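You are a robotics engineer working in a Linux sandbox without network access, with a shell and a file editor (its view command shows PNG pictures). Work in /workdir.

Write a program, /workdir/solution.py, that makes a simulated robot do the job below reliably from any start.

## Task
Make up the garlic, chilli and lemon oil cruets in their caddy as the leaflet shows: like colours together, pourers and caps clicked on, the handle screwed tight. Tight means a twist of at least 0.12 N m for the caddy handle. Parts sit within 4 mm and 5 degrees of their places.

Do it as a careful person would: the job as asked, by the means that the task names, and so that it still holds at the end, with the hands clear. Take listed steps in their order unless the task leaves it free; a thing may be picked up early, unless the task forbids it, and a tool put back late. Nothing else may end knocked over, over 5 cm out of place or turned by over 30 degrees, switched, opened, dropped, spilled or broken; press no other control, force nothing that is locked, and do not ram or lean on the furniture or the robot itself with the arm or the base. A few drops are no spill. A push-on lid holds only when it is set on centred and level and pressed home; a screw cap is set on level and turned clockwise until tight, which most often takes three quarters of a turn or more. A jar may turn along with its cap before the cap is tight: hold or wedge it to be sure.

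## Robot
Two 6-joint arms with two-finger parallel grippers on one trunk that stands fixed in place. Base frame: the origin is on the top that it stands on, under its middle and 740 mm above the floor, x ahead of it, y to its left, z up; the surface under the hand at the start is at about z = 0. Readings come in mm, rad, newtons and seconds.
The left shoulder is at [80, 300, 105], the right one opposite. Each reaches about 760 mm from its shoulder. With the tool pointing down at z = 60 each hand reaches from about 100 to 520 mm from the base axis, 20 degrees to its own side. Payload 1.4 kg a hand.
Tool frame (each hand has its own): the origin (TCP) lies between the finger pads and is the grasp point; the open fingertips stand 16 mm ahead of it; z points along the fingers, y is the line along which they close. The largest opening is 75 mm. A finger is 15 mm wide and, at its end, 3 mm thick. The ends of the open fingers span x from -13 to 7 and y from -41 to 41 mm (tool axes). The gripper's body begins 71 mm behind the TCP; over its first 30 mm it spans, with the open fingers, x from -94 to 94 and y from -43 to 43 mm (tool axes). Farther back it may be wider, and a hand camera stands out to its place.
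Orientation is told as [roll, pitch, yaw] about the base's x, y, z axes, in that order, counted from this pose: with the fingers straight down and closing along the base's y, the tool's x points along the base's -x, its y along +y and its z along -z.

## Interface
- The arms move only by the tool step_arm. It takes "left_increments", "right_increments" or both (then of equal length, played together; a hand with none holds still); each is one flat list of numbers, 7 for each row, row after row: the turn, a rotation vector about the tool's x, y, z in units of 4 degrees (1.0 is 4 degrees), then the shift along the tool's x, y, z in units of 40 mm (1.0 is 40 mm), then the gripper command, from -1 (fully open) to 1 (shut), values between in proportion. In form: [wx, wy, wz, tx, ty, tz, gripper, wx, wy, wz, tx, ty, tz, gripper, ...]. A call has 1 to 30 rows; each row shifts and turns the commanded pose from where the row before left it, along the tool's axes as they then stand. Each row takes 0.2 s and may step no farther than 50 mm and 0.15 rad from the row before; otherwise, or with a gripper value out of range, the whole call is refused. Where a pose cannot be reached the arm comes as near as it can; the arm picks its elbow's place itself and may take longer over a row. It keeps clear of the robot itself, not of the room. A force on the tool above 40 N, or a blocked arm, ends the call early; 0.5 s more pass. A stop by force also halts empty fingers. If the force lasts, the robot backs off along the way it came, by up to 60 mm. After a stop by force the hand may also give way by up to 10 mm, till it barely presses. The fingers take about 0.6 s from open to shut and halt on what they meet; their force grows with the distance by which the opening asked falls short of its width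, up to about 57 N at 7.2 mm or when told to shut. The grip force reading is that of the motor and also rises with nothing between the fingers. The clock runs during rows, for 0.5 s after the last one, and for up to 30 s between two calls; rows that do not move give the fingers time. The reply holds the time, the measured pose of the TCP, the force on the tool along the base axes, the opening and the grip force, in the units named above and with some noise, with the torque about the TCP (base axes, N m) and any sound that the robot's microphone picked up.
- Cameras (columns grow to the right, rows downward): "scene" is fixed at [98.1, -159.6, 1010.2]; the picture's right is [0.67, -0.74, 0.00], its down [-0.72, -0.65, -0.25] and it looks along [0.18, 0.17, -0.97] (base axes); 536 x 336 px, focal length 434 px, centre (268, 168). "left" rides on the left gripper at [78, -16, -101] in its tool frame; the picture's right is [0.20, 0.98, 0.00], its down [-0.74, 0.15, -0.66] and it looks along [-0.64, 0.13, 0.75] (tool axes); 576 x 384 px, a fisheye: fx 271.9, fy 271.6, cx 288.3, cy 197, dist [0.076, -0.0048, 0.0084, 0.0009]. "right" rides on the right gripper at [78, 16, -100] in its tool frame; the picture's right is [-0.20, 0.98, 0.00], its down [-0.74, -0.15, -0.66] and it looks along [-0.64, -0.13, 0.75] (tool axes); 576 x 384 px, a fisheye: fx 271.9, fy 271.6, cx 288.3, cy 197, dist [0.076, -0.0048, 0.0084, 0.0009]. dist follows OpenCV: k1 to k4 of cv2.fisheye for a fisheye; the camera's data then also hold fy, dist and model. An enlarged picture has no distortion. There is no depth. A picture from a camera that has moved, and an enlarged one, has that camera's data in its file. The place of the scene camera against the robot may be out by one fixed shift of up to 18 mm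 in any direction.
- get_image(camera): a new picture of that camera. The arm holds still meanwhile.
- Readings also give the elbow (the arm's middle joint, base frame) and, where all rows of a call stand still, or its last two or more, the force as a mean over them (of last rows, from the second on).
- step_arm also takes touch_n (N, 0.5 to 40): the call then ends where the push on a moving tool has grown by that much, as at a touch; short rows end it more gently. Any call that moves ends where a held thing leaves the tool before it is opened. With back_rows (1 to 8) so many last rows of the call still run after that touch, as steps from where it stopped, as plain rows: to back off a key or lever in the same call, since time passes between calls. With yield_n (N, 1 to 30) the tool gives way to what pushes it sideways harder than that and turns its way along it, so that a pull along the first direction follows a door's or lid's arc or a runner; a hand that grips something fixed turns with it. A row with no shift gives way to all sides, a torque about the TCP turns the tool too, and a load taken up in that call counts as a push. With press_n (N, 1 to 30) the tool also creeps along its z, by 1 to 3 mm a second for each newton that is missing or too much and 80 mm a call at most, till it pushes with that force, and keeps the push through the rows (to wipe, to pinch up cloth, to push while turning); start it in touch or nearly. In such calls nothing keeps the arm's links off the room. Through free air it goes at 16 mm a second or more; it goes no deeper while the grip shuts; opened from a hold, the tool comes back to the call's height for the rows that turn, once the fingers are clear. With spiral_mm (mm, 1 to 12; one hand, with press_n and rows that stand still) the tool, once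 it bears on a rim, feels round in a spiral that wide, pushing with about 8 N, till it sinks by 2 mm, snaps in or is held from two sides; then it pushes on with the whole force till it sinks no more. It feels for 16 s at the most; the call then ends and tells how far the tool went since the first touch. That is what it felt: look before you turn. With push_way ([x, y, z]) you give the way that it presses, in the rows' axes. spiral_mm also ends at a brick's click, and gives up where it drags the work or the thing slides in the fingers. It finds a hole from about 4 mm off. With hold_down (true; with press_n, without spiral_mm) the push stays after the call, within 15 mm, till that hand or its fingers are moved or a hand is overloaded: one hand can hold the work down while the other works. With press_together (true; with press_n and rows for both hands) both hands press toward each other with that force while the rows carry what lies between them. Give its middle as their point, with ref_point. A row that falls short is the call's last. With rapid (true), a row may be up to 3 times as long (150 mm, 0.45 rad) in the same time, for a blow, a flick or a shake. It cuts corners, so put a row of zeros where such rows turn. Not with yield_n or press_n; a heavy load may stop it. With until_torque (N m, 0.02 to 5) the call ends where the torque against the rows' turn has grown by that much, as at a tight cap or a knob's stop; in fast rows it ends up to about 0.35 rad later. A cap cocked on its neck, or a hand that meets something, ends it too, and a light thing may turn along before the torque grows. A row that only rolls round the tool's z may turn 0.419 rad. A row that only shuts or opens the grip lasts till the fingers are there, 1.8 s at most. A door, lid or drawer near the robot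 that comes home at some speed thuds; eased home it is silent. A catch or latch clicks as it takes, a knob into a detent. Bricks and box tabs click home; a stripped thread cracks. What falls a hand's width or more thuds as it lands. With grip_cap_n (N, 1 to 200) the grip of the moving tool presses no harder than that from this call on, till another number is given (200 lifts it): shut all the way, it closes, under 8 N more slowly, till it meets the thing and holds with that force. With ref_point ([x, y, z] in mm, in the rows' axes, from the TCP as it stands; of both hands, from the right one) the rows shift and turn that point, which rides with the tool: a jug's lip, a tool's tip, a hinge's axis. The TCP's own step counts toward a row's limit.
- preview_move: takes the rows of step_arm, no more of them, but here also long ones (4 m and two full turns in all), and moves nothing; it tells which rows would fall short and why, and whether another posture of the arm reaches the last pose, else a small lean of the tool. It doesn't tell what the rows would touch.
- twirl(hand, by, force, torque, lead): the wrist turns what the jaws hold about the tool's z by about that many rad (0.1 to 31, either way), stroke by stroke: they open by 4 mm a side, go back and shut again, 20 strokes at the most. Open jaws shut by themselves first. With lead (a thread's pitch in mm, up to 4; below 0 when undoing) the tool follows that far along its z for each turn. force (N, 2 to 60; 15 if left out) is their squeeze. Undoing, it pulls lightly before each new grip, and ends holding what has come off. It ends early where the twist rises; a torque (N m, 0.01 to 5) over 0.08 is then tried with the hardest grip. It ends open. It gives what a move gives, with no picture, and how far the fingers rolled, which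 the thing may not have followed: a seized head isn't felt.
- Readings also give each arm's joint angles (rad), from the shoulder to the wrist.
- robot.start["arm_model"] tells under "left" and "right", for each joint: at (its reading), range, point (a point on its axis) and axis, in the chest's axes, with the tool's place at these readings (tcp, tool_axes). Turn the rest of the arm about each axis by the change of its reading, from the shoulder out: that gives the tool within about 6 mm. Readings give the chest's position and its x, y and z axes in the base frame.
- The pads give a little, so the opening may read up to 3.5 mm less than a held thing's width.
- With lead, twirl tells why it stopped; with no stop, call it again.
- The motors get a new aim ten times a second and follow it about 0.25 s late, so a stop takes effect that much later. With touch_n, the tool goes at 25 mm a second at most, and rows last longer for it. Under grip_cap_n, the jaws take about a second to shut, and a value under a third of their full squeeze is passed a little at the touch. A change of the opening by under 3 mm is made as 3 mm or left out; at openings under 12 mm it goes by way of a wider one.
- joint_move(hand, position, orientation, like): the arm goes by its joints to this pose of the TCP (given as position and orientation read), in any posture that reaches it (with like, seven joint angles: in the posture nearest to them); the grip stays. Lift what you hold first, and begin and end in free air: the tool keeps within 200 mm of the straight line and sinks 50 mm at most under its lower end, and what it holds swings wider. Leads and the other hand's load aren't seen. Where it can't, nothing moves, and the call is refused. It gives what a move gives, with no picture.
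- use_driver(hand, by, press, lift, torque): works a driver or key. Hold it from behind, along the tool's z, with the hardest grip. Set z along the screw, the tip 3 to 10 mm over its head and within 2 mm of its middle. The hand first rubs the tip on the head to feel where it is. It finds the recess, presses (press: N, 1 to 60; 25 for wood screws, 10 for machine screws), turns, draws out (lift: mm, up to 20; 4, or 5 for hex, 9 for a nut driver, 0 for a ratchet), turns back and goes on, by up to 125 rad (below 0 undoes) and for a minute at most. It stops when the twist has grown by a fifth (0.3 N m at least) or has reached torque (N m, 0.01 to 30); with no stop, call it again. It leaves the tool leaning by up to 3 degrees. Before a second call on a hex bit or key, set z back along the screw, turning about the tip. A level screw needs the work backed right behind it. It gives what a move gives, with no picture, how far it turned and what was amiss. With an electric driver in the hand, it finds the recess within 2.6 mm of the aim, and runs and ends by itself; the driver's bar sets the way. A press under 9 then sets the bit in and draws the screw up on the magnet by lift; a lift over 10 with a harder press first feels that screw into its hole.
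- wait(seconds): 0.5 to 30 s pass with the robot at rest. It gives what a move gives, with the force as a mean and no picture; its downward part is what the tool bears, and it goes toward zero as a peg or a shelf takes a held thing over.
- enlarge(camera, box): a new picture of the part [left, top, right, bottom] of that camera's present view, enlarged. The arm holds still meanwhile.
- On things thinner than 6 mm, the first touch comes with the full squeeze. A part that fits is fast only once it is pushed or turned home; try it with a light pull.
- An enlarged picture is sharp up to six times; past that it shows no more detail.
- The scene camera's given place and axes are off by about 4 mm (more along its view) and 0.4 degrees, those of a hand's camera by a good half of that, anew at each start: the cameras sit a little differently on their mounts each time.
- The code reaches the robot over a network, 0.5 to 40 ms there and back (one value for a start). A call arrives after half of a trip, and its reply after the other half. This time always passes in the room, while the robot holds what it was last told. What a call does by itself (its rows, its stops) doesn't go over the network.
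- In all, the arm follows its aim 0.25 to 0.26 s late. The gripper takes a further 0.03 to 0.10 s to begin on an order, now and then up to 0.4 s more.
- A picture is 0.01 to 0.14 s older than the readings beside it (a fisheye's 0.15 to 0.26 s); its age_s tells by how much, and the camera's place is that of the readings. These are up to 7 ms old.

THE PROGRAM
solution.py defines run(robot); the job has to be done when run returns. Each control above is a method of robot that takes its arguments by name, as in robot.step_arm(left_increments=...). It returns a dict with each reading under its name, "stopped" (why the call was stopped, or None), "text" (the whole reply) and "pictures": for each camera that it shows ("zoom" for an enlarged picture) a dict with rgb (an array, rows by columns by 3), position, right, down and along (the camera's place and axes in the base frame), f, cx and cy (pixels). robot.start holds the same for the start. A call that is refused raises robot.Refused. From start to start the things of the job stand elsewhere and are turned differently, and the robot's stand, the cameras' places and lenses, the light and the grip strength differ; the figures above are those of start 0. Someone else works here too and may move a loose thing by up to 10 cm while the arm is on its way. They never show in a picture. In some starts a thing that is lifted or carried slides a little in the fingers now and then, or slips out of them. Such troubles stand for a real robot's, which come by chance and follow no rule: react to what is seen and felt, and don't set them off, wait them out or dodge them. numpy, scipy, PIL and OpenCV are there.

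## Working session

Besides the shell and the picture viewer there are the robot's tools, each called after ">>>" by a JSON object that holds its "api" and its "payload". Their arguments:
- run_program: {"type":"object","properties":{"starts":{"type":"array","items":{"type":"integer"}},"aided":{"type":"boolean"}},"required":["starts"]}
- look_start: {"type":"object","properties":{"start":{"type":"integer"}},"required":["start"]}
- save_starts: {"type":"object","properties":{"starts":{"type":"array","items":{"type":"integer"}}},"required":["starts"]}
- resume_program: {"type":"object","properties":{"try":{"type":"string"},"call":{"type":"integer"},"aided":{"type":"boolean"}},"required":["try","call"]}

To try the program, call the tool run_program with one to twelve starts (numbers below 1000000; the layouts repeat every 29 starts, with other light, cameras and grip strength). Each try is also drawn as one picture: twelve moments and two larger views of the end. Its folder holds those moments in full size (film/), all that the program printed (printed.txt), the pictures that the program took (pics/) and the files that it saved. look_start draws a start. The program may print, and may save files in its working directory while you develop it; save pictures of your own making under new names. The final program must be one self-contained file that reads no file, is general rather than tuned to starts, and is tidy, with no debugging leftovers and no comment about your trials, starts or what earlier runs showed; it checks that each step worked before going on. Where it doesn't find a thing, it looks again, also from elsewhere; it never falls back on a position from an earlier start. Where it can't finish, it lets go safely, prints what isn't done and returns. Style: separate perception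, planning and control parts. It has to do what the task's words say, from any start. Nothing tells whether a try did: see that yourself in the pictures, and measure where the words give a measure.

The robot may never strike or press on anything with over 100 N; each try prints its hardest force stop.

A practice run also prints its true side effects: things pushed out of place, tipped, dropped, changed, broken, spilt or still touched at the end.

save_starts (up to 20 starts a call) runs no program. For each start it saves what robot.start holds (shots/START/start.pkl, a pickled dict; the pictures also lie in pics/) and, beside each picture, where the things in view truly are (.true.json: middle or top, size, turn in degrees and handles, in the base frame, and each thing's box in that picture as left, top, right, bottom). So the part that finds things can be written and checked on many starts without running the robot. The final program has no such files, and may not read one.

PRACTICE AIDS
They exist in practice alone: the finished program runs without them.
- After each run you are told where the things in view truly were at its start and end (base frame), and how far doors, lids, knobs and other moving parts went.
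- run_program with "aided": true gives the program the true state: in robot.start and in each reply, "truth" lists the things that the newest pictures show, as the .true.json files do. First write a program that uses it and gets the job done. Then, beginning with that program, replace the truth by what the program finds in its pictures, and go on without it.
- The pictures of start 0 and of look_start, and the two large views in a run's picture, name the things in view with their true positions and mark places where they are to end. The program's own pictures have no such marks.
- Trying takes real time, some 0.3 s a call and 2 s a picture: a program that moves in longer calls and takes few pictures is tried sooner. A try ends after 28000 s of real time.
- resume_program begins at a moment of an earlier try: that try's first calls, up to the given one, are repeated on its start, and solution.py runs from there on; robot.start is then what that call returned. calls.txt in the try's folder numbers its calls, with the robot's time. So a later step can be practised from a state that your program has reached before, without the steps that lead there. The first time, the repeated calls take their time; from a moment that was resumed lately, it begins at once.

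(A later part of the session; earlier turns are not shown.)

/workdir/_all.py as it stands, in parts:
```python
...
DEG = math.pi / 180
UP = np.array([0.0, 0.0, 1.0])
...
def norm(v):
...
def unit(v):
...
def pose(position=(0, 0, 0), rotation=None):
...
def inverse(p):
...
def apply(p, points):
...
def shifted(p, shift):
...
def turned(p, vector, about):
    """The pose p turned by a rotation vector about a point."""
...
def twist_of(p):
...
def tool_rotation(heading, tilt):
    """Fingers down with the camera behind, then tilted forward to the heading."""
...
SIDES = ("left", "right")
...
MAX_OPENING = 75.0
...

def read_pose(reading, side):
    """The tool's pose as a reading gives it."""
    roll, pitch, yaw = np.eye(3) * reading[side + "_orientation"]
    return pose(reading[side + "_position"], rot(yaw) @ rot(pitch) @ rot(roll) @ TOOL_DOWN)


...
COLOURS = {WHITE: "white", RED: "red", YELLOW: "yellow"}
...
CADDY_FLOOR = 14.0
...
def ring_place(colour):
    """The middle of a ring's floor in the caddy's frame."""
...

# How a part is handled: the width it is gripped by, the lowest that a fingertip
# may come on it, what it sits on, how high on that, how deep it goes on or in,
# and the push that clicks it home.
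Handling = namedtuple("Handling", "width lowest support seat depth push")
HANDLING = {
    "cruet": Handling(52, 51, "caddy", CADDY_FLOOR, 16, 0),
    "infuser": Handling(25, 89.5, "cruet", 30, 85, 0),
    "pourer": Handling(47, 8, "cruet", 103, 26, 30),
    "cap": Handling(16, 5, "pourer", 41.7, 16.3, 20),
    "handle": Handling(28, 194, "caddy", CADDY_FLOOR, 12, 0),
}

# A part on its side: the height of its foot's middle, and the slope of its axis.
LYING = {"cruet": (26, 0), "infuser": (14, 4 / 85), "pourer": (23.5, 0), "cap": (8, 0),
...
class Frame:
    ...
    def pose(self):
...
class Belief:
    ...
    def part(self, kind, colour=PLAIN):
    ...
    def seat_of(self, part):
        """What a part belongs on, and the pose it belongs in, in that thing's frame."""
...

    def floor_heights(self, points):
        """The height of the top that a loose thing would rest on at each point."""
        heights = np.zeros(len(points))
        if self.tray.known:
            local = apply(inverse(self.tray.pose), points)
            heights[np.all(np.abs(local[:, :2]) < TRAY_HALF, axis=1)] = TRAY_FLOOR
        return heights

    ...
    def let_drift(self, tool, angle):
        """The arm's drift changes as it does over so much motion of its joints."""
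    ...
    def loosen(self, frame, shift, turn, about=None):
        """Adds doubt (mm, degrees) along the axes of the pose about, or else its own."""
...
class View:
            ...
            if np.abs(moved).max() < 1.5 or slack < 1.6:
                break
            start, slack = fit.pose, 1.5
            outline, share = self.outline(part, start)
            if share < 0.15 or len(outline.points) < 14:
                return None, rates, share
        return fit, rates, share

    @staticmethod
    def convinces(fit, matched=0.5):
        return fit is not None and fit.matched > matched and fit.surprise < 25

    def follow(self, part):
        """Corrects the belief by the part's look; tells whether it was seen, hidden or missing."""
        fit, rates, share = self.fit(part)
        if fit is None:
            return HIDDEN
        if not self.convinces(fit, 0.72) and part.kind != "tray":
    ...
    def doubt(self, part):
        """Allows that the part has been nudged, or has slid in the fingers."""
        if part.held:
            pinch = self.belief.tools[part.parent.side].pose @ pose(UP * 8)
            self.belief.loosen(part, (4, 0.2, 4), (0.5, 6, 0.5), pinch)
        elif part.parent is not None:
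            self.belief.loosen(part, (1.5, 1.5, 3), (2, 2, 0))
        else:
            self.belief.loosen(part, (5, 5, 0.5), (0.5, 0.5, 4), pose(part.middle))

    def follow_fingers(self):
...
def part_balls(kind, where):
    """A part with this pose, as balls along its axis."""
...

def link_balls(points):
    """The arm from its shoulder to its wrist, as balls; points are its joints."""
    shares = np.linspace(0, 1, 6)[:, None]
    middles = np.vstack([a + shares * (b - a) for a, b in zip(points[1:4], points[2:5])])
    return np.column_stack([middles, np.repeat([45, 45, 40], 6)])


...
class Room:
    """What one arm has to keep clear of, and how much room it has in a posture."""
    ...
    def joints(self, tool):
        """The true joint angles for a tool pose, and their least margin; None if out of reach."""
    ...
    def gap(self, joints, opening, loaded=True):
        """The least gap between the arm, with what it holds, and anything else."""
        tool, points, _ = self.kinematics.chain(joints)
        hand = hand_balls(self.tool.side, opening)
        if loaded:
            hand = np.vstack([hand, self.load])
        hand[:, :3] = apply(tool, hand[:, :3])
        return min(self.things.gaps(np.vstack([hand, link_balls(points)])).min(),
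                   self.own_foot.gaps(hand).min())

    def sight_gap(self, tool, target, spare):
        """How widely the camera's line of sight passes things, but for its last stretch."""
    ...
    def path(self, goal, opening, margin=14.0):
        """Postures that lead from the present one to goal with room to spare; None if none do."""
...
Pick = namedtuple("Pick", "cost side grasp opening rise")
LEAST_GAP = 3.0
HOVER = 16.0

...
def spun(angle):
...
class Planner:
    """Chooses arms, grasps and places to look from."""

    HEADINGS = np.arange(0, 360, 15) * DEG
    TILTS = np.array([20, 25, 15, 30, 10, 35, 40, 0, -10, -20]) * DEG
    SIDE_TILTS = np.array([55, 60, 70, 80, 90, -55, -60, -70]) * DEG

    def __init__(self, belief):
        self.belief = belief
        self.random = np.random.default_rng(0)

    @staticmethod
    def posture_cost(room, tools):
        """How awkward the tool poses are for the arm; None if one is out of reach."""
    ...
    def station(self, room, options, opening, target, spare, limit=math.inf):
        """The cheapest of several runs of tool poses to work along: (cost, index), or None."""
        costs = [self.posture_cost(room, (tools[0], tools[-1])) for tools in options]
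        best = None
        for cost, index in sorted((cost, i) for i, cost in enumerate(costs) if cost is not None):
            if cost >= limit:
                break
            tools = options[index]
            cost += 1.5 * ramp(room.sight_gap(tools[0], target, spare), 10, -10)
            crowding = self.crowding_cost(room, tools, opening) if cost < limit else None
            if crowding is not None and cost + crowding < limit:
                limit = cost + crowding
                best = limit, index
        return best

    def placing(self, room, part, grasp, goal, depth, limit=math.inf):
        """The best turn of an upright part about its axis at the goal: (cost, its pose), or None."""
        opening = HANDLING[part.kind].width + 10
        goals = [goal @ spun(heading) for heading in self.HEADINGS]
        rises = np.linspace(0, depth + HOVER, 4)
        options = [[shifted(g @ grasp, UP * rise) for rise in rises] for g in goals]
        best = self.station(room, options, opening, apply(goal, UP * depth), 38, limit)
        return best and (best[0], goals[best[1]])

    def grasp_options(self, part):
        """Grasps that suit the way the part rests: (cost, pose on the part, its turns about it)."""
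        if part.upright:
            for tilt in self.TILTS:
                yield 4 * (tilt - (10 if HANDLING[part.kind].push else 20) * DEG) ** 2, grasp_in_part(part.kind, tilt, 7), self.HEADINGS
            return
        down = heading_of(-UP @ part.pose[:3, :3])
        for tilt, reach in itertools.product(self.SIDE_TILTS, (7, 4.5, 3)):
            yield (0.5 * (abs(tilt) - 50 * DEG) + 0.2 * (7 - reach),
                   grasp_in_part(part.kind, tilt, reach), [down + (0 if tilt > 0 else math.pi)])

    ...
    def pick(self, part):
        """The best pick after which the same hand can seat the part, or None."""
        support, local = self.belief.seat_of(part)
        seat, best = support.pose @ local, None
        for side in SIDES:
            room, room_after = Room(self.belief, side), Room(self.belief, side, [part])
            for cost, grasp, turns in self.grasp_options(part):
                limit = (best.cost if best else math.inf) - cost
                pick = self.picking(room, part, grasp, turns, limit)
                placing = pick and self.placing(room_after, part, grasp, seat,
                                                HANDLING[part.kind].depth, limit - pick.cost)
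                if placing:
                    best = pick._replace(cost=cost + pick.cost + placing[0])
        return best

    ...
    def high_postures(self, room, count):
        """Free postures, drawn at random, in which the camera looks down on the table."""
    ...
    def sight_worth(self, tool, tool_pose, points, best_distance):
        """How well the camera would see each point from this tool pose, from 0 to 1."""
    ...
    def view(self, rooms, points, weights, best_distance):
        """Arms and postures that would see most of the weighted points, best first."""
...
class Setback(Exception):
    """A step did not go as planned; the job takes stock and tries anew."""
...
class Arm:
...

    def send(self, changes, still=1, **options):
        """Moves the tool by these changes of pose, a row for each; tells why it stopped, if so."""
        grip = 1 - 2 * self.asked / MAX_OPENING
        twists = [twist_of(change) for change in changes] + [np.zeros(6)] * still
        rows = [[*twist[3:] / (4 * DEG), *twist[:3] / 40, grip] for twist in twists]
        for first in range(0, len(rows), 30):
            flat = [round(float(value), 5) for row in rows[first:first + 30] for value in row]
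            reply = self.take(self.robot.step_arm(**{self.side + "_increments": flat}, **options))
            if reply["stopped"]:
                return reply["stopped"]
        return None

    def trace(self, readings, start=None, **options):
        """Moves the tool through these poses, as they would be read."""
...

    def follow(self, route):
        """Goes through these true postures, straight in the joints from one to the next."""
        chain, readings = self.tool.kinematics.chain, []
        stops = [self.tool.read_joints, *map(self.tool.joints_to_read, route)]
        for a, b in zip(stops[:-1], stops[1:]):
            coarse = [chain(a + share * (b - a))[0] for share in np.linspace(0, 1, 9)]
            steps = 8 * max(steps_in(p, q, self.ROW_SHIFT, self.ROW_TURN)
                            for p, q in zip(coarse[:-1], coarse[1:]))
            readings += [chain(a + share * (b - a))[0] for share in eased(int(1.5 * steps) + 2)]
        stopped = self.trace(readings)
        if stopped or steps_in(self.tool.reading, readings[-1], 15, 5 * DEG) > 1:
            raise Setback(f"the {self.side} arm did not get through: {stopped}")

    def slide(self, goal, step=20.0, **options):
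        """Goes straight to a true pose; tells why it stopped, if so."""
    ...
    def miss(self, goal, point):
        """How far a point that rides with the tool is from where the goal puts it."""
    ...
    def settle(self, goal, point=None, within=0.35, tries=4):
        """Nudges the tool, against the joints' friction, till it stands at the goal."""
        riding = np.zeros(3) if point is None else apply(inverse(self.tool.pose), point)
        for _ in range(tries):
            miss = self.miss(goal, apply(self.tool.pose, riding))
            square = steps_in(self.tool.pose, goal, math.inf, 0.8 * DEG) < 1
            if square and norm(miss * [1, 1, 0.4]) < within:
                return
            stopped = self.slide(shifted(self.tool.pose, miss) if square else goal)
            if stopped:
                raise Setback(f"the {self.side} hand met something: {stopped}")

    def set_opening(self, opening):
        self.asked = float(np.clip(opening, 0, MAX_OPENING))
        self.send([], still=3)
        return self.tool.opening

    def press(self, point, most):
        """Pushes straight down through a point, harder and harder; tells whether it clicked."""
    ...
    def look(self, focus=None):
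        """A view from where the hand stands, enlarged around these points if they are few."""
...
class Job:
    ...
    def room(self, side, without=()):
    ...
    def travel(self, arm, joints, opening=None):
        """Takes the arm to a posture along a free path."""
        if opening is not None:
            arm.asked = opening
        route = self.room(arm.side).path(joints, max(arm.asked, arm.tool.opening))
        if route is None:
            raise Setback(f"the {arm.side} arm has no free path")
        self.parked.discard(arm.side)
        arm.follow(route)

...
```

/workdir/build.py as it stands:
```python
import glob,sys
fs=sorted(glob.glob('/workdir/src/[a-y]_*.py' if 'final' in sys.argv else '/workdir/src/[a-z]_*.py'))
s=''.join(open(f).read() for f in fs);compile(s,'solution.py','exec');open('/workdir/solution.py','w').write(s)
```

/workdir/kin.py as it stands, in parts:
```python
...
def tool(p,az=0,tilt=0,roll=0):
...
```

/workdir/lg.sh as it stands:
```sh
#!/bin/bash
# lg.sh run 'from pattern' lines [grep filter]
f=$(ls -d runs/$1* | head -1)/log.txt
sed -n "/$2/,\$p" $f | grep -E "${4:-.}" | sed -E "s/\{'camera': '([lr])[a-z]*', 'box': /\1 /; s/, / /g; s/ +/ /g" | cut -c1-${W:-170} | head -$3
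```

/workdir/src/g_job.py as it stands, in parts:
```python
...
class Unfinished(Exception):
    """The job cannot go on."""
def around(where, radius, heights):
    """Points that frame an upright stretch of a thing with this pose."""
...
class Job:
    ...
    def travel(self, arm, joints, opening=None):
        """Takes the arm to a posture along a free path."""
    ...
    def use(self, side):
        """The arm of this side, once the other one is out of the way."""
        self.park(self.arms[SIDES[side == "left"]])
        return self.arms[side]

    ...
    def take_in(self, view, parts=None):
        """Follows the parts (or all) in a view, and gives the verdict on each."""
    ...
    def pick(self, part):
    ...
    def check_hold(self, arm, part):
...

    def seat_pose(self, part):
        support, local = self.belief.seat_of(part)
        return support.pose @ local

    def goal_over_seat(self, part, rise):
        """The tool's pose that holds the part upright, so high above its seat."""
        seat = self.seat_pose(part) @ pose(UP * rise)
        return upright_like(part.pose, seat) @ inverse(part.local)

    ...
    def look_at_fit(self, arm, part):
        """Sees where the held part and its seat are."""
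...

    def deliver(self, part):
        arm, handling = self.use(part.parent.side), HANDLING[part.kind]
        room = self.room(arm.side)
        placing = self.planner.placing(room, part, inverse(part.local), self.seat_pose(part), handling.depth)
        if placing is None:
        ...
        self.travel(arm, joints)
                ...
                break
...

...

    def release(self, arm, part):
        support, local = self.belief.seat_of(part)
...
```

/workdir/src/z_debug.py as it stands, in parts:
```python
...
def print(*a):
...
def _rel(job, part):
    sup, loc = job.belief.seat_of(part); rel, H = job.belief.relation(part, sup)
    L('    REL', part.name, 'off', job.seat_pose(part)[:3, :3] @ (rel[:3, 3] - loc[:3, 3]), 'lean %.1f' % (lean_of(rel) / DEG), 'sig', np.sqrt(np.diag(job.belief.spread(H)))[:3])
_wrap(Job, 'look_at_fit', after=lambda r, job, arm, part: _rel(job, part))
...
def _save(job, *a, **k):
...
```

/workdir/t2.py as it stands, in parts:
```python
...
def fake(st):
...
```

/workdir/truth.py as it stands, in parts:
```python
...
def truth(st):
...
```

```bash
cd /workdir && cat > ed.py <<'E'
def sub(p,a,b):
    p='/workdir/src/'+[f for f in __import__('os').listdir('/workdir/src') if f.startswith(p+'_')][0]
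    s=open(p).read(); assert s.count(a)==1,(p,s.count(a),a); open(p,'w').write(s.replace(a,b))
def cut(p,a,b,new):
    p='/workdir/src/'+[f for f in __import__('os').listdir('/workdir/src') if f.startswith(p+'_')][0]
    s=open(p).read(); i=s.index(a); j=s.index(b,i+1) if b else len(s); open(p,'w').write(s[:i]+new+s[j:])
E
python3 - <<'E'
from ed import *
cut('f','    def send(self','        for first in','''    def send(self, changes, still=1, opening=None, **options):
        """Moves the tool by these changes of pose, a row for each; tells why it stopped, if so.

        A new opening is taken on half way.
        """
        twists = [twist_of(change) for change in changes] + [np.zeros(6)] * still
        rows = []
        for twist in twists:
            if opening is not None and len(rows) >= len(changes) // 2:
                self.asked = float(np.clip(opening, 0, MAX_OPENING))
            rows.append([*twist[3:] / (4 * DEG), *twist[:3] / 40, 1 - 2 * self.asked / MAX_OPENING])
''')
sub('f','def follow(self, route):','def follow(self, route, opening=None):')
sub('f','stopped = self.trace(readings)','stopped = self.trace(readings, opening=opening)')
sub('f','''        self.asked = float(np.clip(opening, 0, MAX_OPENING))
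        self.send([], still=3)''','''        self.send([], still=3, opening=opening)''')
sub('f','''            miss = self.miss(goal, apply(self.tool.pose, riding))
''','''            miss = self.miss(goal, apply(self.tool.pose, riding))
            miss[2] -= np.clip(miss[2], -1, 1)
''')
sub('f','norm(miss * [1, 1, 0.4]) < within','norm(miss * [1, 1, 0.6]) < within')
sub('g','''        if opening is not None:
            arm.asked = opening
        route = self.room(arm.side).path(joints, max(arm.asked, arm.tool.opening))''','''        route = self.room(arm.side).path(joints, max(opening or 0, arm.tool.opening))''')
sub('g','''        self.parked.discard(arm.side)
        arm.follow(route)''','''        self.parked.discard(arm.side)
        arm.follow(route, opening)''')
sub('d','''        elif part.parent is not None:
            self.belief.loosen(part, (1.5, 1.5, 3), (2, 2, 0))
''','''        elif part.parent is not None:
            self.belief.loosen(part, (1.5, 1.5, 3), (2, 2, 0))
        elif part.kind in ("infuser", "handle") and part.upright:
            self.belief.loosen(part, (4, 4, 0.5), (3, 3, 0))
''')
E
python3 build.py
```

```text
(no output)
```

>>> {"api": "run_program", "payload": {"starts": [1], "aided": true}}

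```text
start 1: the program ran to its end; ended at 446 s after 359 calls; force stops 0; side effects: none; picture: runs/017_start1/film.png
truly, at the start (base frame, mm): cruet caddy middle [251.0, 138.0, 15.0], turned -3.0 degrees; garlic oil cruet middle [258.0, 337.0, 62.0], turned -90.0 degrees; garlic infuser middle [390.0, -180.0, 54.0], turned -90.0 degrees; chilli oil cruet middle [370.0, 337.0, 62.0], turned -90.0 degrees; chilli infuser middle [390.0, -30.0, 54.0], turned -90.0 degrees; lemon oil cruet middle [280.0, 435.0, 62.0], turned -90.0 degrees; lemon infuser middle [390.0, -105.0, 54.0], turned -90.0 degrees; white pourer middle [312.0, -105.0, 33.0], turned -90.0 degrees; white spout cap middle [246.0, -35.0, 15.0], turned -90.0 degrees; red pourer middle [312.0, -183.0, 33.0], turned -90.0 degrees; red spout cap middle [246.0, -105.0, 15.0], turned -90.0 degrees; yellow pourer middle [312.0, -27.0, 33.0], turned -90.0 degrees; yellow spout cap middle [248.0, -149.0, 12.0], turned -61.0 degrees; caddy handle middle [385.0, 435.0, 114.0], turned -90.0 degrees; cruet tray middle [320.0, 385.0, 13.0], turned -90.0 degrees; pourer tray middle [320.0, -105.0, 13.0], turned -90.0 degrees
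truly, at the end (base frame, mm): cruet caddy middle [251.0, 138.0, 15.0], turned -3.0 degrees; garlic oil cruet middle [253.0, 190.0, 72.0], turned -154.0 degrees; garlic infuser middle [254.0, 190.0, 94.0], turned -48.0 degrees; chilli oil cruet middle [205.0, 114.0, 72.0], turned -140.0 degrees; chilli infuser middle [204.0, 115.0, 94.0], turned -94.0 degrees; lemon oil cruet middle [295.0, 109.0, 72.0], turned -154.0 degrees; lemon infuser middle [296.0, 109.0, 94.0], turned -79.0 degrees; white pourer middle [253.0, 190.0, 147.0], turned -64.0 degrees; white spout cap middle [253.0, 190.0, 171.0], turned -62.0 degrees; red pourer middle [205.0, 114.0, 147.0], turned -81.0 degrees; red spout cap middle [205.0, 114.0, 171.0], turned -79.0 degrees; yellow pourer middle [295.0, 109.0, 147.0], turned -63.0 degrees; yellow spout cap middle [251.0, -150.0, 11.0], turned -24.0 degrees; caddy handle middle [385.0, 435.0, 114.0], turned -90.0 degrees; pourer tray middle [320.0, -105.0, 13.0], turned -90.0 degrees; cruet tray middle [320.0, 385.0, 13.0], turned -90.0 degrees
Not done: no way to take the yellow cap
calls 359 pics 104 cpu 61
```

```bash
cd /workdir && ./lg.sh 017 "== insert \[.*white pourer" 24 "==|REL|white pourer|white cruet|#|PRINT"; echo; ./lg.sh 017 "== insert \[.*white cap" 22 "==|REL|white cap|#|PRINT"; grep -B1 -A1 heard runs/017_start1/log.txt | grep step | cut -c1-140;  grep -E "PLAN|REL" runs/017_start1/log.txt | awk '/PLAN/{print last; print} {last=$0}'
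```

```text
== insert ['' 'white pourer'] cpu 41
#205 step l n=9 t=281.9 p=[252.4 188.8 147.0] F=[0.5 -0.4 1.3] M=[0.02 0.01 -0.04] w=45.6 {'touch_n': 10} 
#206 PIC 64 l [153 18 418 283]}
 white cruet seen m0.80 t0.24 s0 v0.68; d [-0.03 0.05 0.08] at [247.7 188.6 71.9] lean 0.1 true [253. 190. 72.] 0
 white pourer seen m0.96 t0.22 s0 v0.82; d [-0.03 0.02 0.02] at [248.6 189.1 148.5] lean 0.4 true [254. 190. 149.] 0
 REL white pourer off [0.72 0.22 2.05] lean 0.4 sig [0.2 0.25 0.39]
#207 step l n=1 t=282.8 p=[251.5 188.4 146.1] F=[0.3 0.1 4.5] M=[0.01 0.06 -0.06] w=45.6 
#208 step l n=1 t=283.5 p=[250.9 188.5 145.9] F=[-0.4 0.9 6.4] M=[0.01 0.15 -0.01] w=45.6 
#209 step l n=1 t=284.3 p=[251.4 189.3 145.7] F=[-0.7 -0.4 9.1] M=[0.06 0.1 0.02] w=45.6 
#210 step l n=1 t=285.0 p=[250.8 188.4 145.4] F=[0.4 0.6 12.2] M=[0.02 0.02 -0.02] w=45.6 
#211 step l n=1 t=285.8 p=[250.9 188.6 145.0] F=[-0.4 0.6 15.6] M=[-0.08 0.0 -0.03] w=45.6 
#212 step l n=1 t=286.5 p=[251.0 188.8 143.8] F=[0.4 -1.0 18.2] M=[0.04 0.11 0.04] w=45.6 heard: snap
#213 step l n=5 t=288.0 p=[251.8 189.2 145.4] F=[1.0 -0.9 3.1] M=[0.06 0.07 0.04] w=45.6 
#214 PIC 65 l [153 19 417 283]}
 white cruet seen m0.74 t0.27 s3 v0.67; d [-0.11 0.15 -0.08] at [247.7 188.7 71.9] lean 0.1 true [253. 190. 72.] 0
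 white pourer seen m0.96 t0.23 s0 v0.82; d [-0.03 0.02 0.07] at [247.9 189.1 147.1] lean 0.3 true [253. 190. 147.] 0
 REL white pourer off [0.16 0.19 0.7 ] lean 0.3 sig [0.24 0.32 0.45]
== release ['' 'white pourer'] cpu 41
#215 step l n=3 t=289.7 p=[251.5 190.4 143.1] F=[0.29 -0.25 1.1] M=[-0.01 0.02 -0.02] w=58.6 
#216 step l n=3 t=290.8 p=[252.6 189.8 167.3] F=[-0.3 0.2 -0.5] M=[0.0 0.0 -0.02] w=58.6 
#217 PIC 66 l [175 25 396 246]}
 white cruet seen m0.79 t0.26 s1 v0.65; d [ 0.09 -0. 0.09] at [247.7 188.7 71.9] lean 0.1 true [253. 190. 72.] 0
 white pourer seen m0.96 t0.29 s1 v1.00; d [ 0.66 -0.19 0.64] at [248.3 188.6 147.1] lean 0.4 true [253. 190. 147.] 0
 REL white pourer off [ 0.42 -0.13 0.69] lean 0.4 sig [0.24 0.29 0.46]

== insert ['' 'white cap'] cpu 54
#314 step l n=7 t=399.1 p=[251.5 189.8 186.6] F=[0.0 -1.2 2.7] M=[0.03 0.04 -0.02] w=14.5 {'touch_n': 10} 
#315 PIC 93 l [201 27 380 206]}
 white cap seen m0.94 t0.27 s0 v0.49; d [-0.02 0.04 0.03] at [249.3 188.7 172.5] lean 0.4 true [254. 190. 172.] 1
 REL white cap off [ 0.84 -0.18 1.32] lean 0.4 sig [0.28 0.37 0.36]
#316 step l n=1 t=400.2 p=[251.1 190.3 186.3] F=[-0.1 -1.2 4.8] M=[-0.03 0.02 0.03] w=14.5 
#317 step l n=1 t=400.9 p=[250.4 189.5 186.1] F=[1.8 -0.4 7.5] M=[0.02 0.03 -0.03] w=14.5 
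#318 step l n=1 t=401.7 p=[249.9 189.5 184.5] F=[1.3 -1.0 9.2] M=[0.01 0.04 -0.02] w=14.5 heard: snap
#319 step l n=5 t=403.2 p=[250.8 190.5 185.7] F=[2.4 -2.2 3.6] M=[0.07 0.01 0.09] w=14.5 
#320 PIC 94 l [202 30 379 207]}
 white cap seen m0.86 t0.26 s0 v0.49; d [-0.2 0.16 0.16] at [248.5 189.2 171.6] lean 0.4 true [253. 190. 171.] 0
 REL white cap off [0.08 0.13 0.45] lean 0.1 sig [0.35 0.49 0.43]
== release ['' 'white cap'] cpu 55
#321 step l n=3 t=404.9 p=[251.2 190.6 183.6] F=[0.35 0.31 1.23] M=[0.01 -0.01 -0.03] w=28.3 
#322 step l n=3 t=406.0 p=[251.2 190.3 208.1] F=[-0.7 0.4 -1.9] M=[-0.02 -0.01 -0.02] w=28.3 
#323 PIC 95 l [206 17 377 188]}
 white cap seen m0.88 t0.36 s0 v1.00; d [-0.01 -0.17 0.62] at [248.4 188.7 171.8] lean 0.3 true [253. 190. 171.] 0
 REL white cap off [-0.01 -0.12 0.62] lean 0.3 sig [0.33 0.41 0.48]
== make_up ['red cap'] cpu 55
== pick ['red cap'] cpu 55
#324 step l n=21 t=412.5 p=[239.9 -107.5 76.4] F=[-0.7 0.8 0.6] M=[0.01 0.01 -0.02] w=32.3 
#325 PIC 96 l [240 40 350 150]}
#211 step l n=1 t=285.8 p=[250.9, 188.6, 145.0] F=[-0.4, 0.6, 15.6] M=[-0.08, 0.0, -0.03] w=45.6   
#212 step l n=1 t=286.5 p=[251.0, 188.8, 143.8] F=[0.4, -1.0, 18.2] M=[0.04, 0.11, 0.04] w=45.6   heard: snap
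#213 step l n=5 t=288.0 p=[251.8, 189.2, 145.4] F=[1.0, -0.9, 3.1] M=[0.06, 0.07, 0.04] w=45.6   
#259 step l n=1 t=336.6 p=[200.9, 110.0, 151.3] F=[0.7, 0.5, 15.2] M=[0.22, 0.18, -0.02] w=46.0   
#260 step l n=1 t=337.4 p=[199.5, 112.6, 140.6] F=[1.2, -1.2, 10.5] M=[-0.25, -0.15, -0.01] w=45.8   heard: snap
#261 step l n=5 t=338.9 p=[201.1, 112.4, 143.4] F=[-2.1, 2.4, 6.9] M=[0.18, 0.04, -0.01] w=45.6   
#290 step l n=1 t=369.4 p=[291.0, 108.4, 144.0] F=[0.0, -0.5, 15.9] M=[0.08, 0.02, 0.0] w=45.8   
#291 step l n=1 t=370.1 p=[290.2, 108.1, 143.0] F=[0.3, -0.8, 17.8] M=[0.16, 0.13, -0.03] w=45.8   heard: snap
#292 step l n=5 t=371.6 p=[291.5, 108.4, 145.4] F=[0.7, -1.0, 1.4] M=[0.04, 0.07, 0.05] w=45.8   
#317 step l n=1 t=400.9 p=[250.4, 189.5, 186.1] F=[1.8, -0.4, 7.5] M=[0.02, 0.03, -0.03] w=14.5   
#318 step l n=1 t=401.7 p=[249.9, 189.5, 184.5] F=[1.3, -1.0, 9.2] M=[0.01, 0.04, -0.02] w=14.5   heard: snap
#319 step l n=5 t=403.2 p=[250.8, 190.5, 185.7] F=[2.4, -2.2, 3.6] M=[0.07, 0.01, 0.09] w=14.5   
#353 step l n=1 t=440.9 p=[201.3, 112.4, 185.7] F=[-1.1, 0.5, 7.9] M=[-0.02, -0.01, 0.04] w=14.5   
#354 step l n=1 t=441.7 p=[200.6, 113.2, 184.8] F=[0.0, -1.5, 14.1] M=[0.11, 0.05, 0.0] w=14.5   heard: snap
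#355 step l n=5 t=443.2 p=[201.9, 112.2, 185.9] F=[-1.3, 0.6, -1.4] M=[0.07, 0.03, 0.05] w=14.5   

PLAN white cruet ('left', 'cost 0.0 tilt 20 open 68')
    REL white cruet off [-0.44 -0.18  0.13] lean 0.1 sig [0.36 0.32 0.38]
PLAN red cruet ('left', 'cost 0.0 tilt 20 open 68')
    REL red cruet off [ 0.09 -0.14  0.92] lean 0.1 sig [0.41 0.27 0.41]
PLAN yellow cruet ('left', 'cost 0.0 tilt 20 open 68')
    REL yellow cruet off [-0.06 -0.33  0.47] lean 0.2 sig [0.36 0.32 0.45]
PLAN white infuser ('left', 'cost 3.5 tilt 40 open 46')
    REL white infuser off [ 0.25 -0.33  0.05] lean 0.6 sig [0.38 0.42 0.43]
PLAN red infuser ('left', 'cost 2.2 tilt 30 open 46')
    REL red infuser off [ 0.43 -0.07  0.16] lean 0.7 sig [0.4  0.36 0.55]
PLAN yellow infuser ('left', 'cost 2.2 tilt 30 open 46')
    REL yellow infuser off [ 0.55  0.2  -0.35] lean 0.6 sig [0.42 0.38 0.59]
PLAN white pourer ('left', 'cost 0.3 tilt 15 open 63')
    REL white pourer off [ 0.42 -0.13  0.69] lean 0.4 sig [0.24 0.29 0.46]
PLAN red pourer ('left', 'cost 0.8 tilt 30 open 63')
    REL red pourer off [ 0.15 -0.12  0.9 ] lean 0.4 sig [0.29 0.36 0.35]
PLAN yellow pourer ('left', 'cost 0.2 tilt 15 open 63')
    REL yellow pourer off [ 0.43 -0.6   0.4 ] lean 0.6 sig [0.3  0.37 0.65]
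PLAN white cap ('left', 'cost 0.4 tilt 25 open 32')
    REL white cap off [-0.01 -0.12  0.62] lean 0.3 sig [0.33 0.41 0.48]
PLAN red cap ('left', 'cost 0.4 tilt 25 open 32')
    REL red cap off [-0.04 -0.03  0.66] lean 0.1 sig [0.35 0.42 0.5 ]
PLAN yellow cap None
```

```bash
cd /workdir && ./lg.sh 017 "== deliver \[.*red pourer" 34 "==|REL|red pourer|#|PRINT"
```

```text
== deliver ['red pourer'] cpu 43
#235 step l n=16 t=315.8 p=[199.9 111.8 187.6] F=[0.0 -0.3 0.7] M=[-0.02 -0.01 -0.03] w=45.8 
#236 PIC 70 {'camera': 'left'}
 red pourer seen m0.66 t0.50 s0 v0.83; m0.66 t0.50 s0 v0.83; d [ 0.12 -0.11 0.23] at [199. 111.5 189.8] lean 1.1 true [203. 113. 190.] 1
#237 step l n=2 t=317.4 p=[199.5 117.1 179.3] F=[0.6 -2.2 1.1] M=[0.02 0.03 0.06] w=45.8 
#238 step l n=2 t=318.3 p=[199.8 115.5 178.4] F=[0.9 0.7 0.3] M=[0.1 0.04 -0.03] w=45.8 
#239 PIC 71 l [135 0 429 294]}
 red pourer seen m0.68 t0.58 s0 v0.83; m0.69 t0.58 s0 v0.83; d [-0.03 0.07 0.08] at [198.6 116.1 180.8] lean 0.9 true [204. 117. 181.] 1
 REL red pourer off [-0.34 2.07 34.1 ] lean 0.5 sig [0.32 0.42 0.42]
#240 step l n=2 t=319.8 p=[201.6 112.8 177.9] F=[-0.8 1.0 1.3] M=[0.03 0.0 -0.03] w=45.8 
#241 step l n=2 t=320.7 p=[201.1 113.1 173.1] F=[0.2 -0.5 0.4] M=[0.03 0.0 0.01] w=45.8 
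#242 step l n=2 t=321.6 p=[200.6 113.3 173.2] F=[0.7 -0.1 0.3] M=[-0.01 -0.01 -0.03] w=45.8 
#243 step l n=2 t=322.6 p=[199.7 113.8 172.0] F=[1.4 -1.1 -0.7] M=[0.0 0.01 -0.02] w=45.8 
#244 PIC 72 l [135 0 429 294]}
 red pourer seen m0.74 t0.56 s0 v0.83; d [-0.05 0.06 0.04] at [198.8 114.4 174.5] lean 0.3 true [204. 115. 174.] 0
 REL red pourer off [-0.32 0.64 27.76] lean 0.2 sig [0.28 0.37 0.39]
#245 step l n=2 t=323.9 p=[199.2 113.6 172.4] F=[-0.2 1.8 -1.0] M=[-0.02 0.02 -0.01] w=45.8 
#246 step l n=2 t=324.9 p=[199.6 113.7 173.1] F=[-0.5 0.4 -1.3] M=[-0.03 0.01 -0.03] w=45.8 
#247 step l n=2 t=325.8 p=[199.9 112.8 173.5] F=[-1.1 0.0 -1.2] M=[0.01 -0.01 -0.01] w=45.8 
#248 step l n=2 t=326.8 p=[199.9 112.8 173.5] F=[-0.5 0.9 -0.5] M=[0.03 0.0 0.02] w=45.8 
#249 PIC 73 l [135 0 429 294]}
 red pourer seen m0.73 t0.57 s0 v0.83; d [-0.03 0.03 0.01] at [199. 113.3 176.1] lean 0.4 true [204. 114. 176.] 0
 REL red pourer off [-0.14 -0.55 29.3 ] lean 0.2 sig [0.26 0.35 0.36]
#250 step l n=2 t=328.1 p=[200.4 112.8 174.5] F=[0.2 -0.4 -0.8] M=[-0.01 -0.02 0.02] w=45.8 
#251 step l n=2 t=329.1 p=[200.6 113.1 174.5] F=[0.0 0.3 -0.3] M=[0.0 -0.02 -0.01] w=45.8 
#252 step l n=2 t=330.0 p=[199.9 113.1 174.3] F=[0.6 -0.4 -0.1] M=[0.0 -0.01 -0.01] w=45.8 
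#253 step l n=2 t=330.9 p=[200.8 113.8 174.4] F=[0.3 0.0 0.1] M=[-0.02 -0.04 0.02] w=45.8 
#254 PIC 74 l [135 0 429 294]}
 red pourer seen m0.71 t0.57 s0 v0.83; m0.71 t0.57 s0 v0.83; d [-0.01 0.02 0.01] at [199.6 114.2 176.8] lean 0.4 true [204. 115. 176.] 0
 REL red pourer off [ 0.39 0.31 29.98] lean 0.2 sig [0.25 0.34 0.36]
== insert ['' 'red pourer'] cpu 46
#255 step l n=9 t=333.8 p=[202.0 111.2 156.5] F=[-0.7 1.4 7.8] M=[0.1 0.11 -0.01] w=45.8 {'touch_n': 10} 
#256 PIC 75 l [135 0 429 294]}
 red pourer seen m0.70 t0.52 s0 v0.83; m0.71 t0.51 s0 v0.83; d [ 0.01 -0.02 0.06] at [201.1 111.7 159.3] lean 2.5 true [206. 112. 159.] 2
```

```bash
cd /workdir && ./lg.sh 017 "^#255" 16 "==|REL|red pourer|red cruet|red inf|#|PRINT"; python3 mont.py view/a.png 3 0.55 runs/017_start1/ov/074.jpg runs/017_start1/ov/075.jpg runs/017_start1/ov/092.jpg
```

```text
#255 step l n=9 t=333.8 p=[202.0 111.2 156.5] F=[-0.7 1.4 7.8] M=[0.1 0.11 -0.01] w=45.8 {'touch_n': 10} 
#256 PIC 75 l [135 0 429 294]}
 red cruet seen m0.69 t0.63 s0 v0.75; m0.72 t0.63 s0 v0.75; d [-0.1 0.06 0.08] at [199.1 113.4 72.3] lean 0.3 true [205. 114. 72.] 0
 red pourer seen m0.70 t0.52 s0 v0.83; m0.71 t0.51 s0 v0.83; d [ 0.01 -0.02 0.06] at [201.1 111.7 159.3] lean 2.5 true [206. 112. 159.] 2
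 REL red pourer off [ 2.64 -3.12 12.52] lean 2.2 sig [0.25 0.33 0.37]
#257 step l n=1 t=335.1 p=[201.4 111.6 156.1] F=[-0.8 0.4 8.7] M=[0.21 0.13 0.0] w=45.8 
#258 step l n=1 t=335.8 p=[201.0 111.7 154.8] F=[-1.2 0.2 10.5] M=[0.16 0.13 0.04] w=45.8 
#259 step l n=1 t=336.6 p=[200.9 110.0 151.3] F=[0.7 0.5 15.2] M=[0.22 0.18 -0.02] w=46.0 
#260 step l n=1 t=337.4 p=[199.5 112.6 140.6] F=[1.2 -1.2 10.5] M=[-0.25 -0.15 -0.01] w=45.8 heard: snap
#261 step l n=5 t=338.9 p=[201.1 112.4 143.4] F=[-2.1 2.4 6.9] M=[0.18 0.04 -0.01] w=45.6 
#262 PIC 76 l [139 0 425 286]}
 red cruet seen m0.71 t0.64 s0 v0.72; m0.74 t0.64 s0 v0.72; d [ 0.01 -0.01 0.09] at [199.1 113.4 72.3] lean 0.3 true [205. 114. 72.] 0
 red pourer seen m0.70 t0.54 s9 v0.79; m0.74 t0.54 s0 v0.79; d [ 0.03 -0.04 1.01] at [200.2 113. 147.4] lean 0.5 true [206. 114. 147.] 0
 REL red pourer off [ 1.05 -0.88 0.59] lean 0.3 sig [0.31 0.46 0.4 ]
== release ['' 'red pourer'] cpu 47
#263 step l n=3 t=340.9 p=[201.0 112.4 144.1] F=[0.26 -0.22 0.86] M=[0.02 -0.03 0.0] w=58.6 
```

View /workdir/view/a.png

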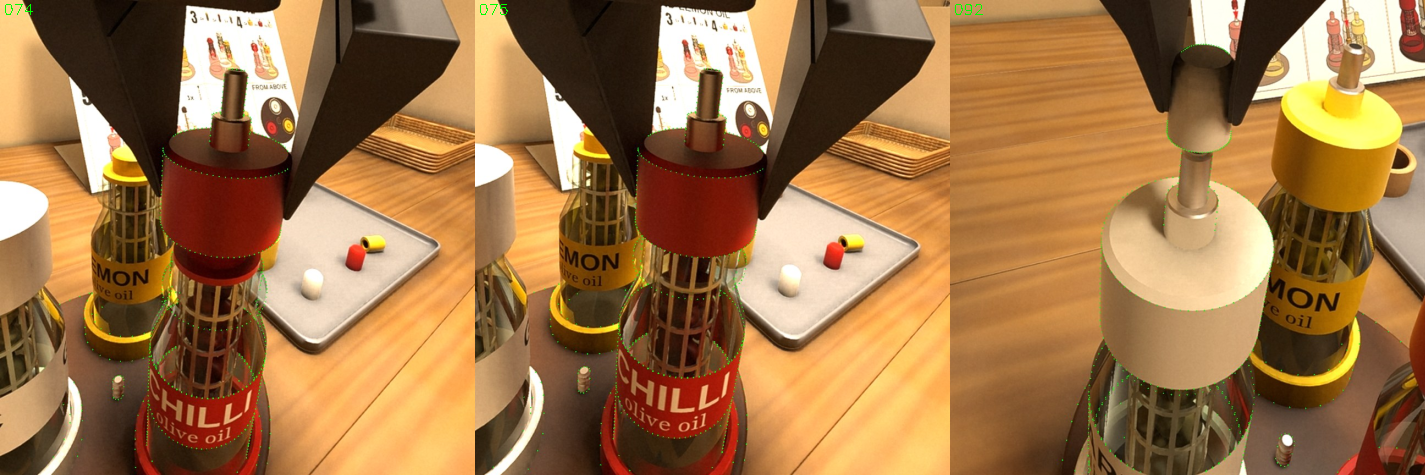

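```bash
cd /workdir
python3 - <<'E'
from t2 import *
B=fake(1);room=Room(B,'left');K=room.kinematics
print('max z by tilt (rows) and radius')
Rs=(130,160,200,250,300,350,400,450,500);print('   ',Rs)
for tilt in (0,10,15,20,25,30,40,50):
    row=[]
    for R in Rs:
        zs=[z for z in range(60,420,4) if room.joints(pose(K.base*[1,1,0]+[R,0,z],tool_rotation(0,tilt*DEG)))[1]>5*DEG]
        row.append(max(zs) if zs else 0)
    print(tilt,row)
print('stroke range at z=225')
for tilt in (25,30,40,50,60):
    row=[]
    for R in Rs:
        hs=[h for h in range(-180,180,3) if room.joints(pose(K.base*[1,1,0]+[R,0,225],tool_rotation(h*DEG,tilt*DEG)))[1]>5*DEG]
        row.append((min(hs),max(hs),len(hs)*3) if hs else 0)
    print(tilt,row)
for st in range(29):
    T=truth(st);c=T['cruet caddy']['centre'];h=T.get('caddy handle',{}).get('centre')
    print(st,'L%.0f R%.0f'%(np.hypot(c[0]-80,c[1]-300),np.hypot(c[0]-80,c[1]+300)),h and 'h%.0f'%np.hypot(h[0]-80,h[1]-300),end='; ')
E
```

```text
max z by tilt (rows) and radius
    (130, 160, 200, 250, 300, 350, 400, 450, 500)
0 [140, 148, 156, 156, 144, 124, 92, 0, 0]
10 [160, 176, 188, 196, 192, 180, 156, 116, 0]
15 [176, 192, 208, 216, 216, 204, 184, 148, 76]
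20 [188, 208, 224, 236, 240, 232, 212, 184, 120]
25 [204, 224, 244, 260, 264, 256, 244, 212, 156]
30 [224, 244, 268, 284, 288, 284, 268, 244, 192]
40 [264, 288, 312, 332, 336, 336, 324, 296, 252]
50 [316, 340, 364, 380, 388, 388, 372, 344, 308]
stroke range at z=225
25 [0, (-9, 9, 21), (-33, 33, 69), (-42, 42, 87), (-48, 48, 99), (-42, 42, 87), (-33, 33, 69), 0, 0]
30 [0, (-24, 24, 51), (-39, 39, 81), (-51, 51, 105), (-54, 54, 111), (-51, 51, 105), (-45, 45, 93), (-30, 30, 63), 0]
40 [(-18, 18, 39), (-33, 33, 69), (-45, 45, 93), (-54, 54, 111), (-60, 60, 123), (-60, 60, 123), (-57, 57, 117), (-51, 51, 105), (-33, 33, 69)]
50 [(-15, 15, 33), (-33, 33, 69), (-45, 45, 93), (-57, 57, 117), (-63, 63, 129), (-63, 63, 129), (-63, 63, 129), (-60, 60, 123), (-51, 51, 105)]
60 [(-6, 6, 15), (-27, 27, 57), (-45, 45, 93), (-54, 54, 111), (-63, 63, 129), (-66, 66, 135), (-66, 66, 135), (-66, 66, 135), (-60, 60, 123)]
0 L228 R475 h350; 1 L236 R470 h334; 2 L211 R429 h269; 3 L301 R510 h334; 4 L252 R513 h334; 5 L358 R490 h317; 6 L275 R489 h338; 7 L317 R405 h315; 8 L293 R443 h269; 9 L246 R493 h334; 10 L334 R437 h316; 11 L287 R512 h325; 12 L275 R496 h340; 13 L290 R549 h339; 14 L294 R440 h283; 15 L337 R545 h334; 16 L212 R472 h289; 17 L293 R504 h333; 18 L325 R385 h324; 19 L305 R524 h333; 20 L211 R491 h338; 21 L246 R490 h334; 22 L480 R211 h342; 23 L230 R402 h275; 24 L316 R548 h334; 25 L276 R443 h269; 26 L277 R365 h259; 27 L318 R501 h323; 28 L330 R303 h255; 
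```

```bash
cd /workdir && python3 - <<'E'
from ed import *
cut('a','# How a part is handled','# A part on its side','''# How a part is handled: the width it is gripped by, the lowest that a fingertip
# may come on it, what it sits on and how high on that, how far above its seat it
# comes clear and how far above it the fit gets close, and the hardest push on it.
Handling = namedtuple("Handling", "width lowest support seat clear entry push")
HANDLING = {
    "cruet": Handling(52, 51, "caddy", CADDY_FLOOR, 16, 16, 0),
    "infuser": Handling(25, 89.5, "cruet", 30, 85, 85, 0),
    "pourer": Handling(47, 8, "cruet", 103.7, 26, 14.5, 30),
    "cap": Handling(16, 5, "pourer", 42, 16, 16, 24),
    "handle": Handling(28, 194, "caddy", CADDY_FLOOR, 16, 12, 0),
}

''')
cut('e','    def placing(self','    def grasp_options','''    def placing(self, room, part, grasp, limit=math.inf):
        """The best way to bring a part in this grasp to its seat, or None.

        The handle comes in sideways between two cruets, the other parts from above.
        """
        handling, seat = HANDLING[part.kind], self.belief.seat_pose(part)
        top = UP * (handling.clear + HOVER)
        shifts = [[0 * top, top / 3, 2 * top / 3, top]]
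        if part.kind == "handle":
            gaps = [seat[:3, :3] @ -unit(ring_place(colour) * [1, 1, 0]) for colour in COLOURS]
            shifts = [[0 * top, top, top + 50 * gap, top + 105 * gap] for gap in gaps]
        options = [[shifted(seat @ spun(heading) @ grasp, shift) for shift in way]
                   for way in shifts for heading in self.HEADINGS]
        if part.kind == "handle":
            load = part_balls(part.kind, inverse(grasp))
            options = [way for way in options if room.things.gaps(moved(load, way[-1])).min() > 8]
        best = self.station(room, options, handling.width + 10, apply(seat, UP * handling.entry),
                            38, limit)
        return best and Placing(best[0], options[best[1]])

    def stroke(self, room, tool, axis, opening):
        """How far the tool can swing about an upright axis: counter-clockwise, and clockwise."""
        ends = []
        for way in (1, -1):
            angle = 0.0
            while angle < 100 * DEG:
                joints, margin = room.joints(turned(tool, UP * way * (angle + 4 * DEG), axis))
                if margin < 5 * DEG or room.gap(joints, opening, False) < 5:
                    break
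                angle += 4 * DEG
            ends.append(angle)
        return ends

''')
sub('e','''        support, local = self.belief.seat_of(part)
        seat, best = support.pose @ local, None
''','''        best = None
''')
sub('e','''self.placing(room_after, part, grasp, seat,
                                                HANDLING[part.kind].depth, limit - pick.cost)''','''self.placing(room_after, part, grasp, limit - pick.cost)''')
sub('e','pick.cost + placing[0]','pick.cost + placing.cost')
sub('e','LEAST_GAP = 3.0\n','''# A way to put a part down: the tool's poses from the seat back to where it comes from.
Placing = namedtuple("Placing", "cost way")
LEAST_GAP = 3.0
''')
sub('e','HOVER = 16.0','HOVER = 14.0')
sub('e','10, 35, 40, 0, -10, -20]','10, 35, 40, 45, 50, 0, -10, -20]')
sub('e','''def link_balls(points):''','''def moved(balls, by):
    return np.column_stack([apply(by, balls[:, :3]), balls[:, 3]])


def link_balls(points):''')
sub('e','''        hand[:, :3] = apply(tool, hand[:, :3])
''','''        hand = moved(hand, tool)
''')
sub('e','self.posture_cost(room, (tools[0], tools[-1]))','self.posture_cost(room, tools)')
sub('e','''    @staticmethod
    def parking''','''    def close_view(self, room, sight, target, taken):
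        """Free postures that see a target past all in sight, across the lines taken; best first."""
        tool, views = room.tool, []
        for joints, tool_pose in self.high_postures(room, 2500):
            line = unit(apply(tool_pose, tool.camera.local[:3, 3]) - target)
            fresh = min((1 - (line @ other) ** 2 for other in taken), default=1)
            worth = self.sight_worth(tool, tool_pose, target[None], 220)[0] * (0.05 + fresh)
            if worth > 0:
                views.append((worth * (1 - 0.03 * np.abs(joints - tool.joints).sum()),
                              joints, tool_pose))
        views.sort(key=lambda view: -view[0])
        return (joints for _, joints, tool_pose in views
                if sight.sight_gap(tool_pose, target, 22) > 7 and room.gap(joints, tool.opening) > 20)

    @staticmethod
    def parking''')
sub('c','''    def floor_heights''','''    def seat_pose(self, part):
        support, local = self.seat_of(part)
        return support.pose @ local

    def floor_heights''')
cut('g','    def seat_pose(self','    def goal_over_seat','')
s=open('src/g_job.py').read().replace('self.seat_pose(','self.belief.seat_pose(');open('src/g_job.py','w').write(s)
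cut('g','    def deliver(self','    def release(self','''    def height_over_seat(self, part):
        return apply(inverse(self.belief.seat_pose(part)), part.pose[:3, 3])[2]

    def watch(self, part, holder, target, taken):
        """Looks at a part and its seat with the free hand, from a new side if there is one."""
        arm = self.arms[other_side(holder.side)]
        room, sight = self.room(arm.side), self.room(arm.side, [part, self.belief.caddy])
        for joints in itertools.islice(self.planner.close_view(room, sight, target, taken), 6):
            try:
                self.travel(arm, joints)
            except Setback:
                continue
            taken.append(unit(arm.tool.camera.pose[:3, 3] - target))
            self.take_in(arm.look())
            return arm
        raise Setback(f"there is no place to watch the {part.name} from")

    def deliver(self, part):
        arm, handling = self.use(part.parent.side), HANDLING[part.kind]
        room = self.room(arm.side)
        placing = self.planner.placing(room, part, inverse(part.local))
        if placing is None:
            raise Unfinished(f"no way to seat the {part.name}")
        self.travel(arm, room.joints(placing.way[-1])[0])
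        self.check_hold(arm, part)
        self.take_in(arm.look())
        if part.kind == "handle":
            return self.fit_handle(arm, part)
        self.approach(arm, part, lambda: self.look_at_fit(arm, part))
        self.insert(arm, part)

    def approach(self, arm, part, look):
        """Comes down to just above where the fit gets close, looking on the way."""
        handling = HANDLING[part.kind]
        for height in (handling.clear + 7, handling.entry + 4):
            arm.settle(self.goal_over_seat(part, height), part.pose[:3, 3], 1.0)
            look()
        arm.settle(self.goal_over_seat(part, handling.entry + 2), part.pose[:3, 3], 0.5)

    def lower(self, arm, part, to):
        """Lowers a part in small steps, keeping it centred, till it is there or bears on something."""
        entry, aim = HANDLING[part.kind].entry, self.height_over_seat(part)
        while aim > to:
            aim = max(to, aim - (3.5 if aim > entry - 9 else 14))
            stopped = arm.slide(self.goal_over_seat(part, aim), step=8)
            if stopped or self.height_over_seat(part) > aim + 2.5:
                before = self.height_over_seat(part)
                arm.press(part.middle, 6)
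                aim = self.height_over_seat(part)
                if aim > before - 1.5:
                    break
        return self.height_over_seat(part)

    def insert(self, arm, part):
        handling = HANDLING[part.kind]
        height = self.lower(arm, part, 0.5 if handling.push else -1)
        if height > 5:
            arm.slide(self.goal_over_seat(part, handling.clear + HOVER))
            raise Setback(f"the {part.name} did not go in")
        if handling.push:
            arm.press(part.middle, handling.push)
        self.belief.let_drift(arm.tool, 0.5)
        self.belief.loosen(part, (1, 0.02, 1), (0.1, 1, 0.1), arm.tool.pose)
        self.look_at_fit(arm, part)
        self.release(arm, part)

''')
sub('g','self.arms[SIDES[side == "left"]]','self.arms[other_side(side)]')
sub('a','''def read_pose(''','''def other_side(side):
    return SIDES[side == SIDES[0]]


def read_pose(''')
sub('z','job.seat_pose','job.belief.seat_pose')
E
ls runs/017_start1/state_3*; cat > exp.py <<'E'
Job.ORDER=("handle",)
def _fit(job,arm,part):
    taken=[];B=job.belief
    def focus(): return around(part.pose,22,(-10,45))
    eye=job.watch(part,arm,apply(part.pose,UP*10),taken)
    job.take_in(eye.look(focus()),[B.caddy,part]);_rel(job,part)
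    job.take_in(eye.look(around(part.pose,22,(170,225))),[part])
    arm.slide(job.goal_over_seat(part,30))
    taken=[];stud=apply(B.caddy.pose,UP*26)
    for k in range(2):
        eye=job.watch(part,arm,stud,taken)
        job.take_in(eye.look(around(B.caddy.pose,30,(14,65))),[B.caddy,part]);_rel(job,part)
    _save(job)
Job.fit_handle=_fit
E
echo '{"resume":"017_start1","call":359}' > cfg.json; python3 build.py
```

```text
runs/017_start1/state_307.pkl
runs/017_start1/state_313.pkl
runs/017_start1/state_323.pkl
runs/017_start1/state_339.pkl
runs/017_start1/state_348.pkl
runs/017_start1/state_359.pkl
```

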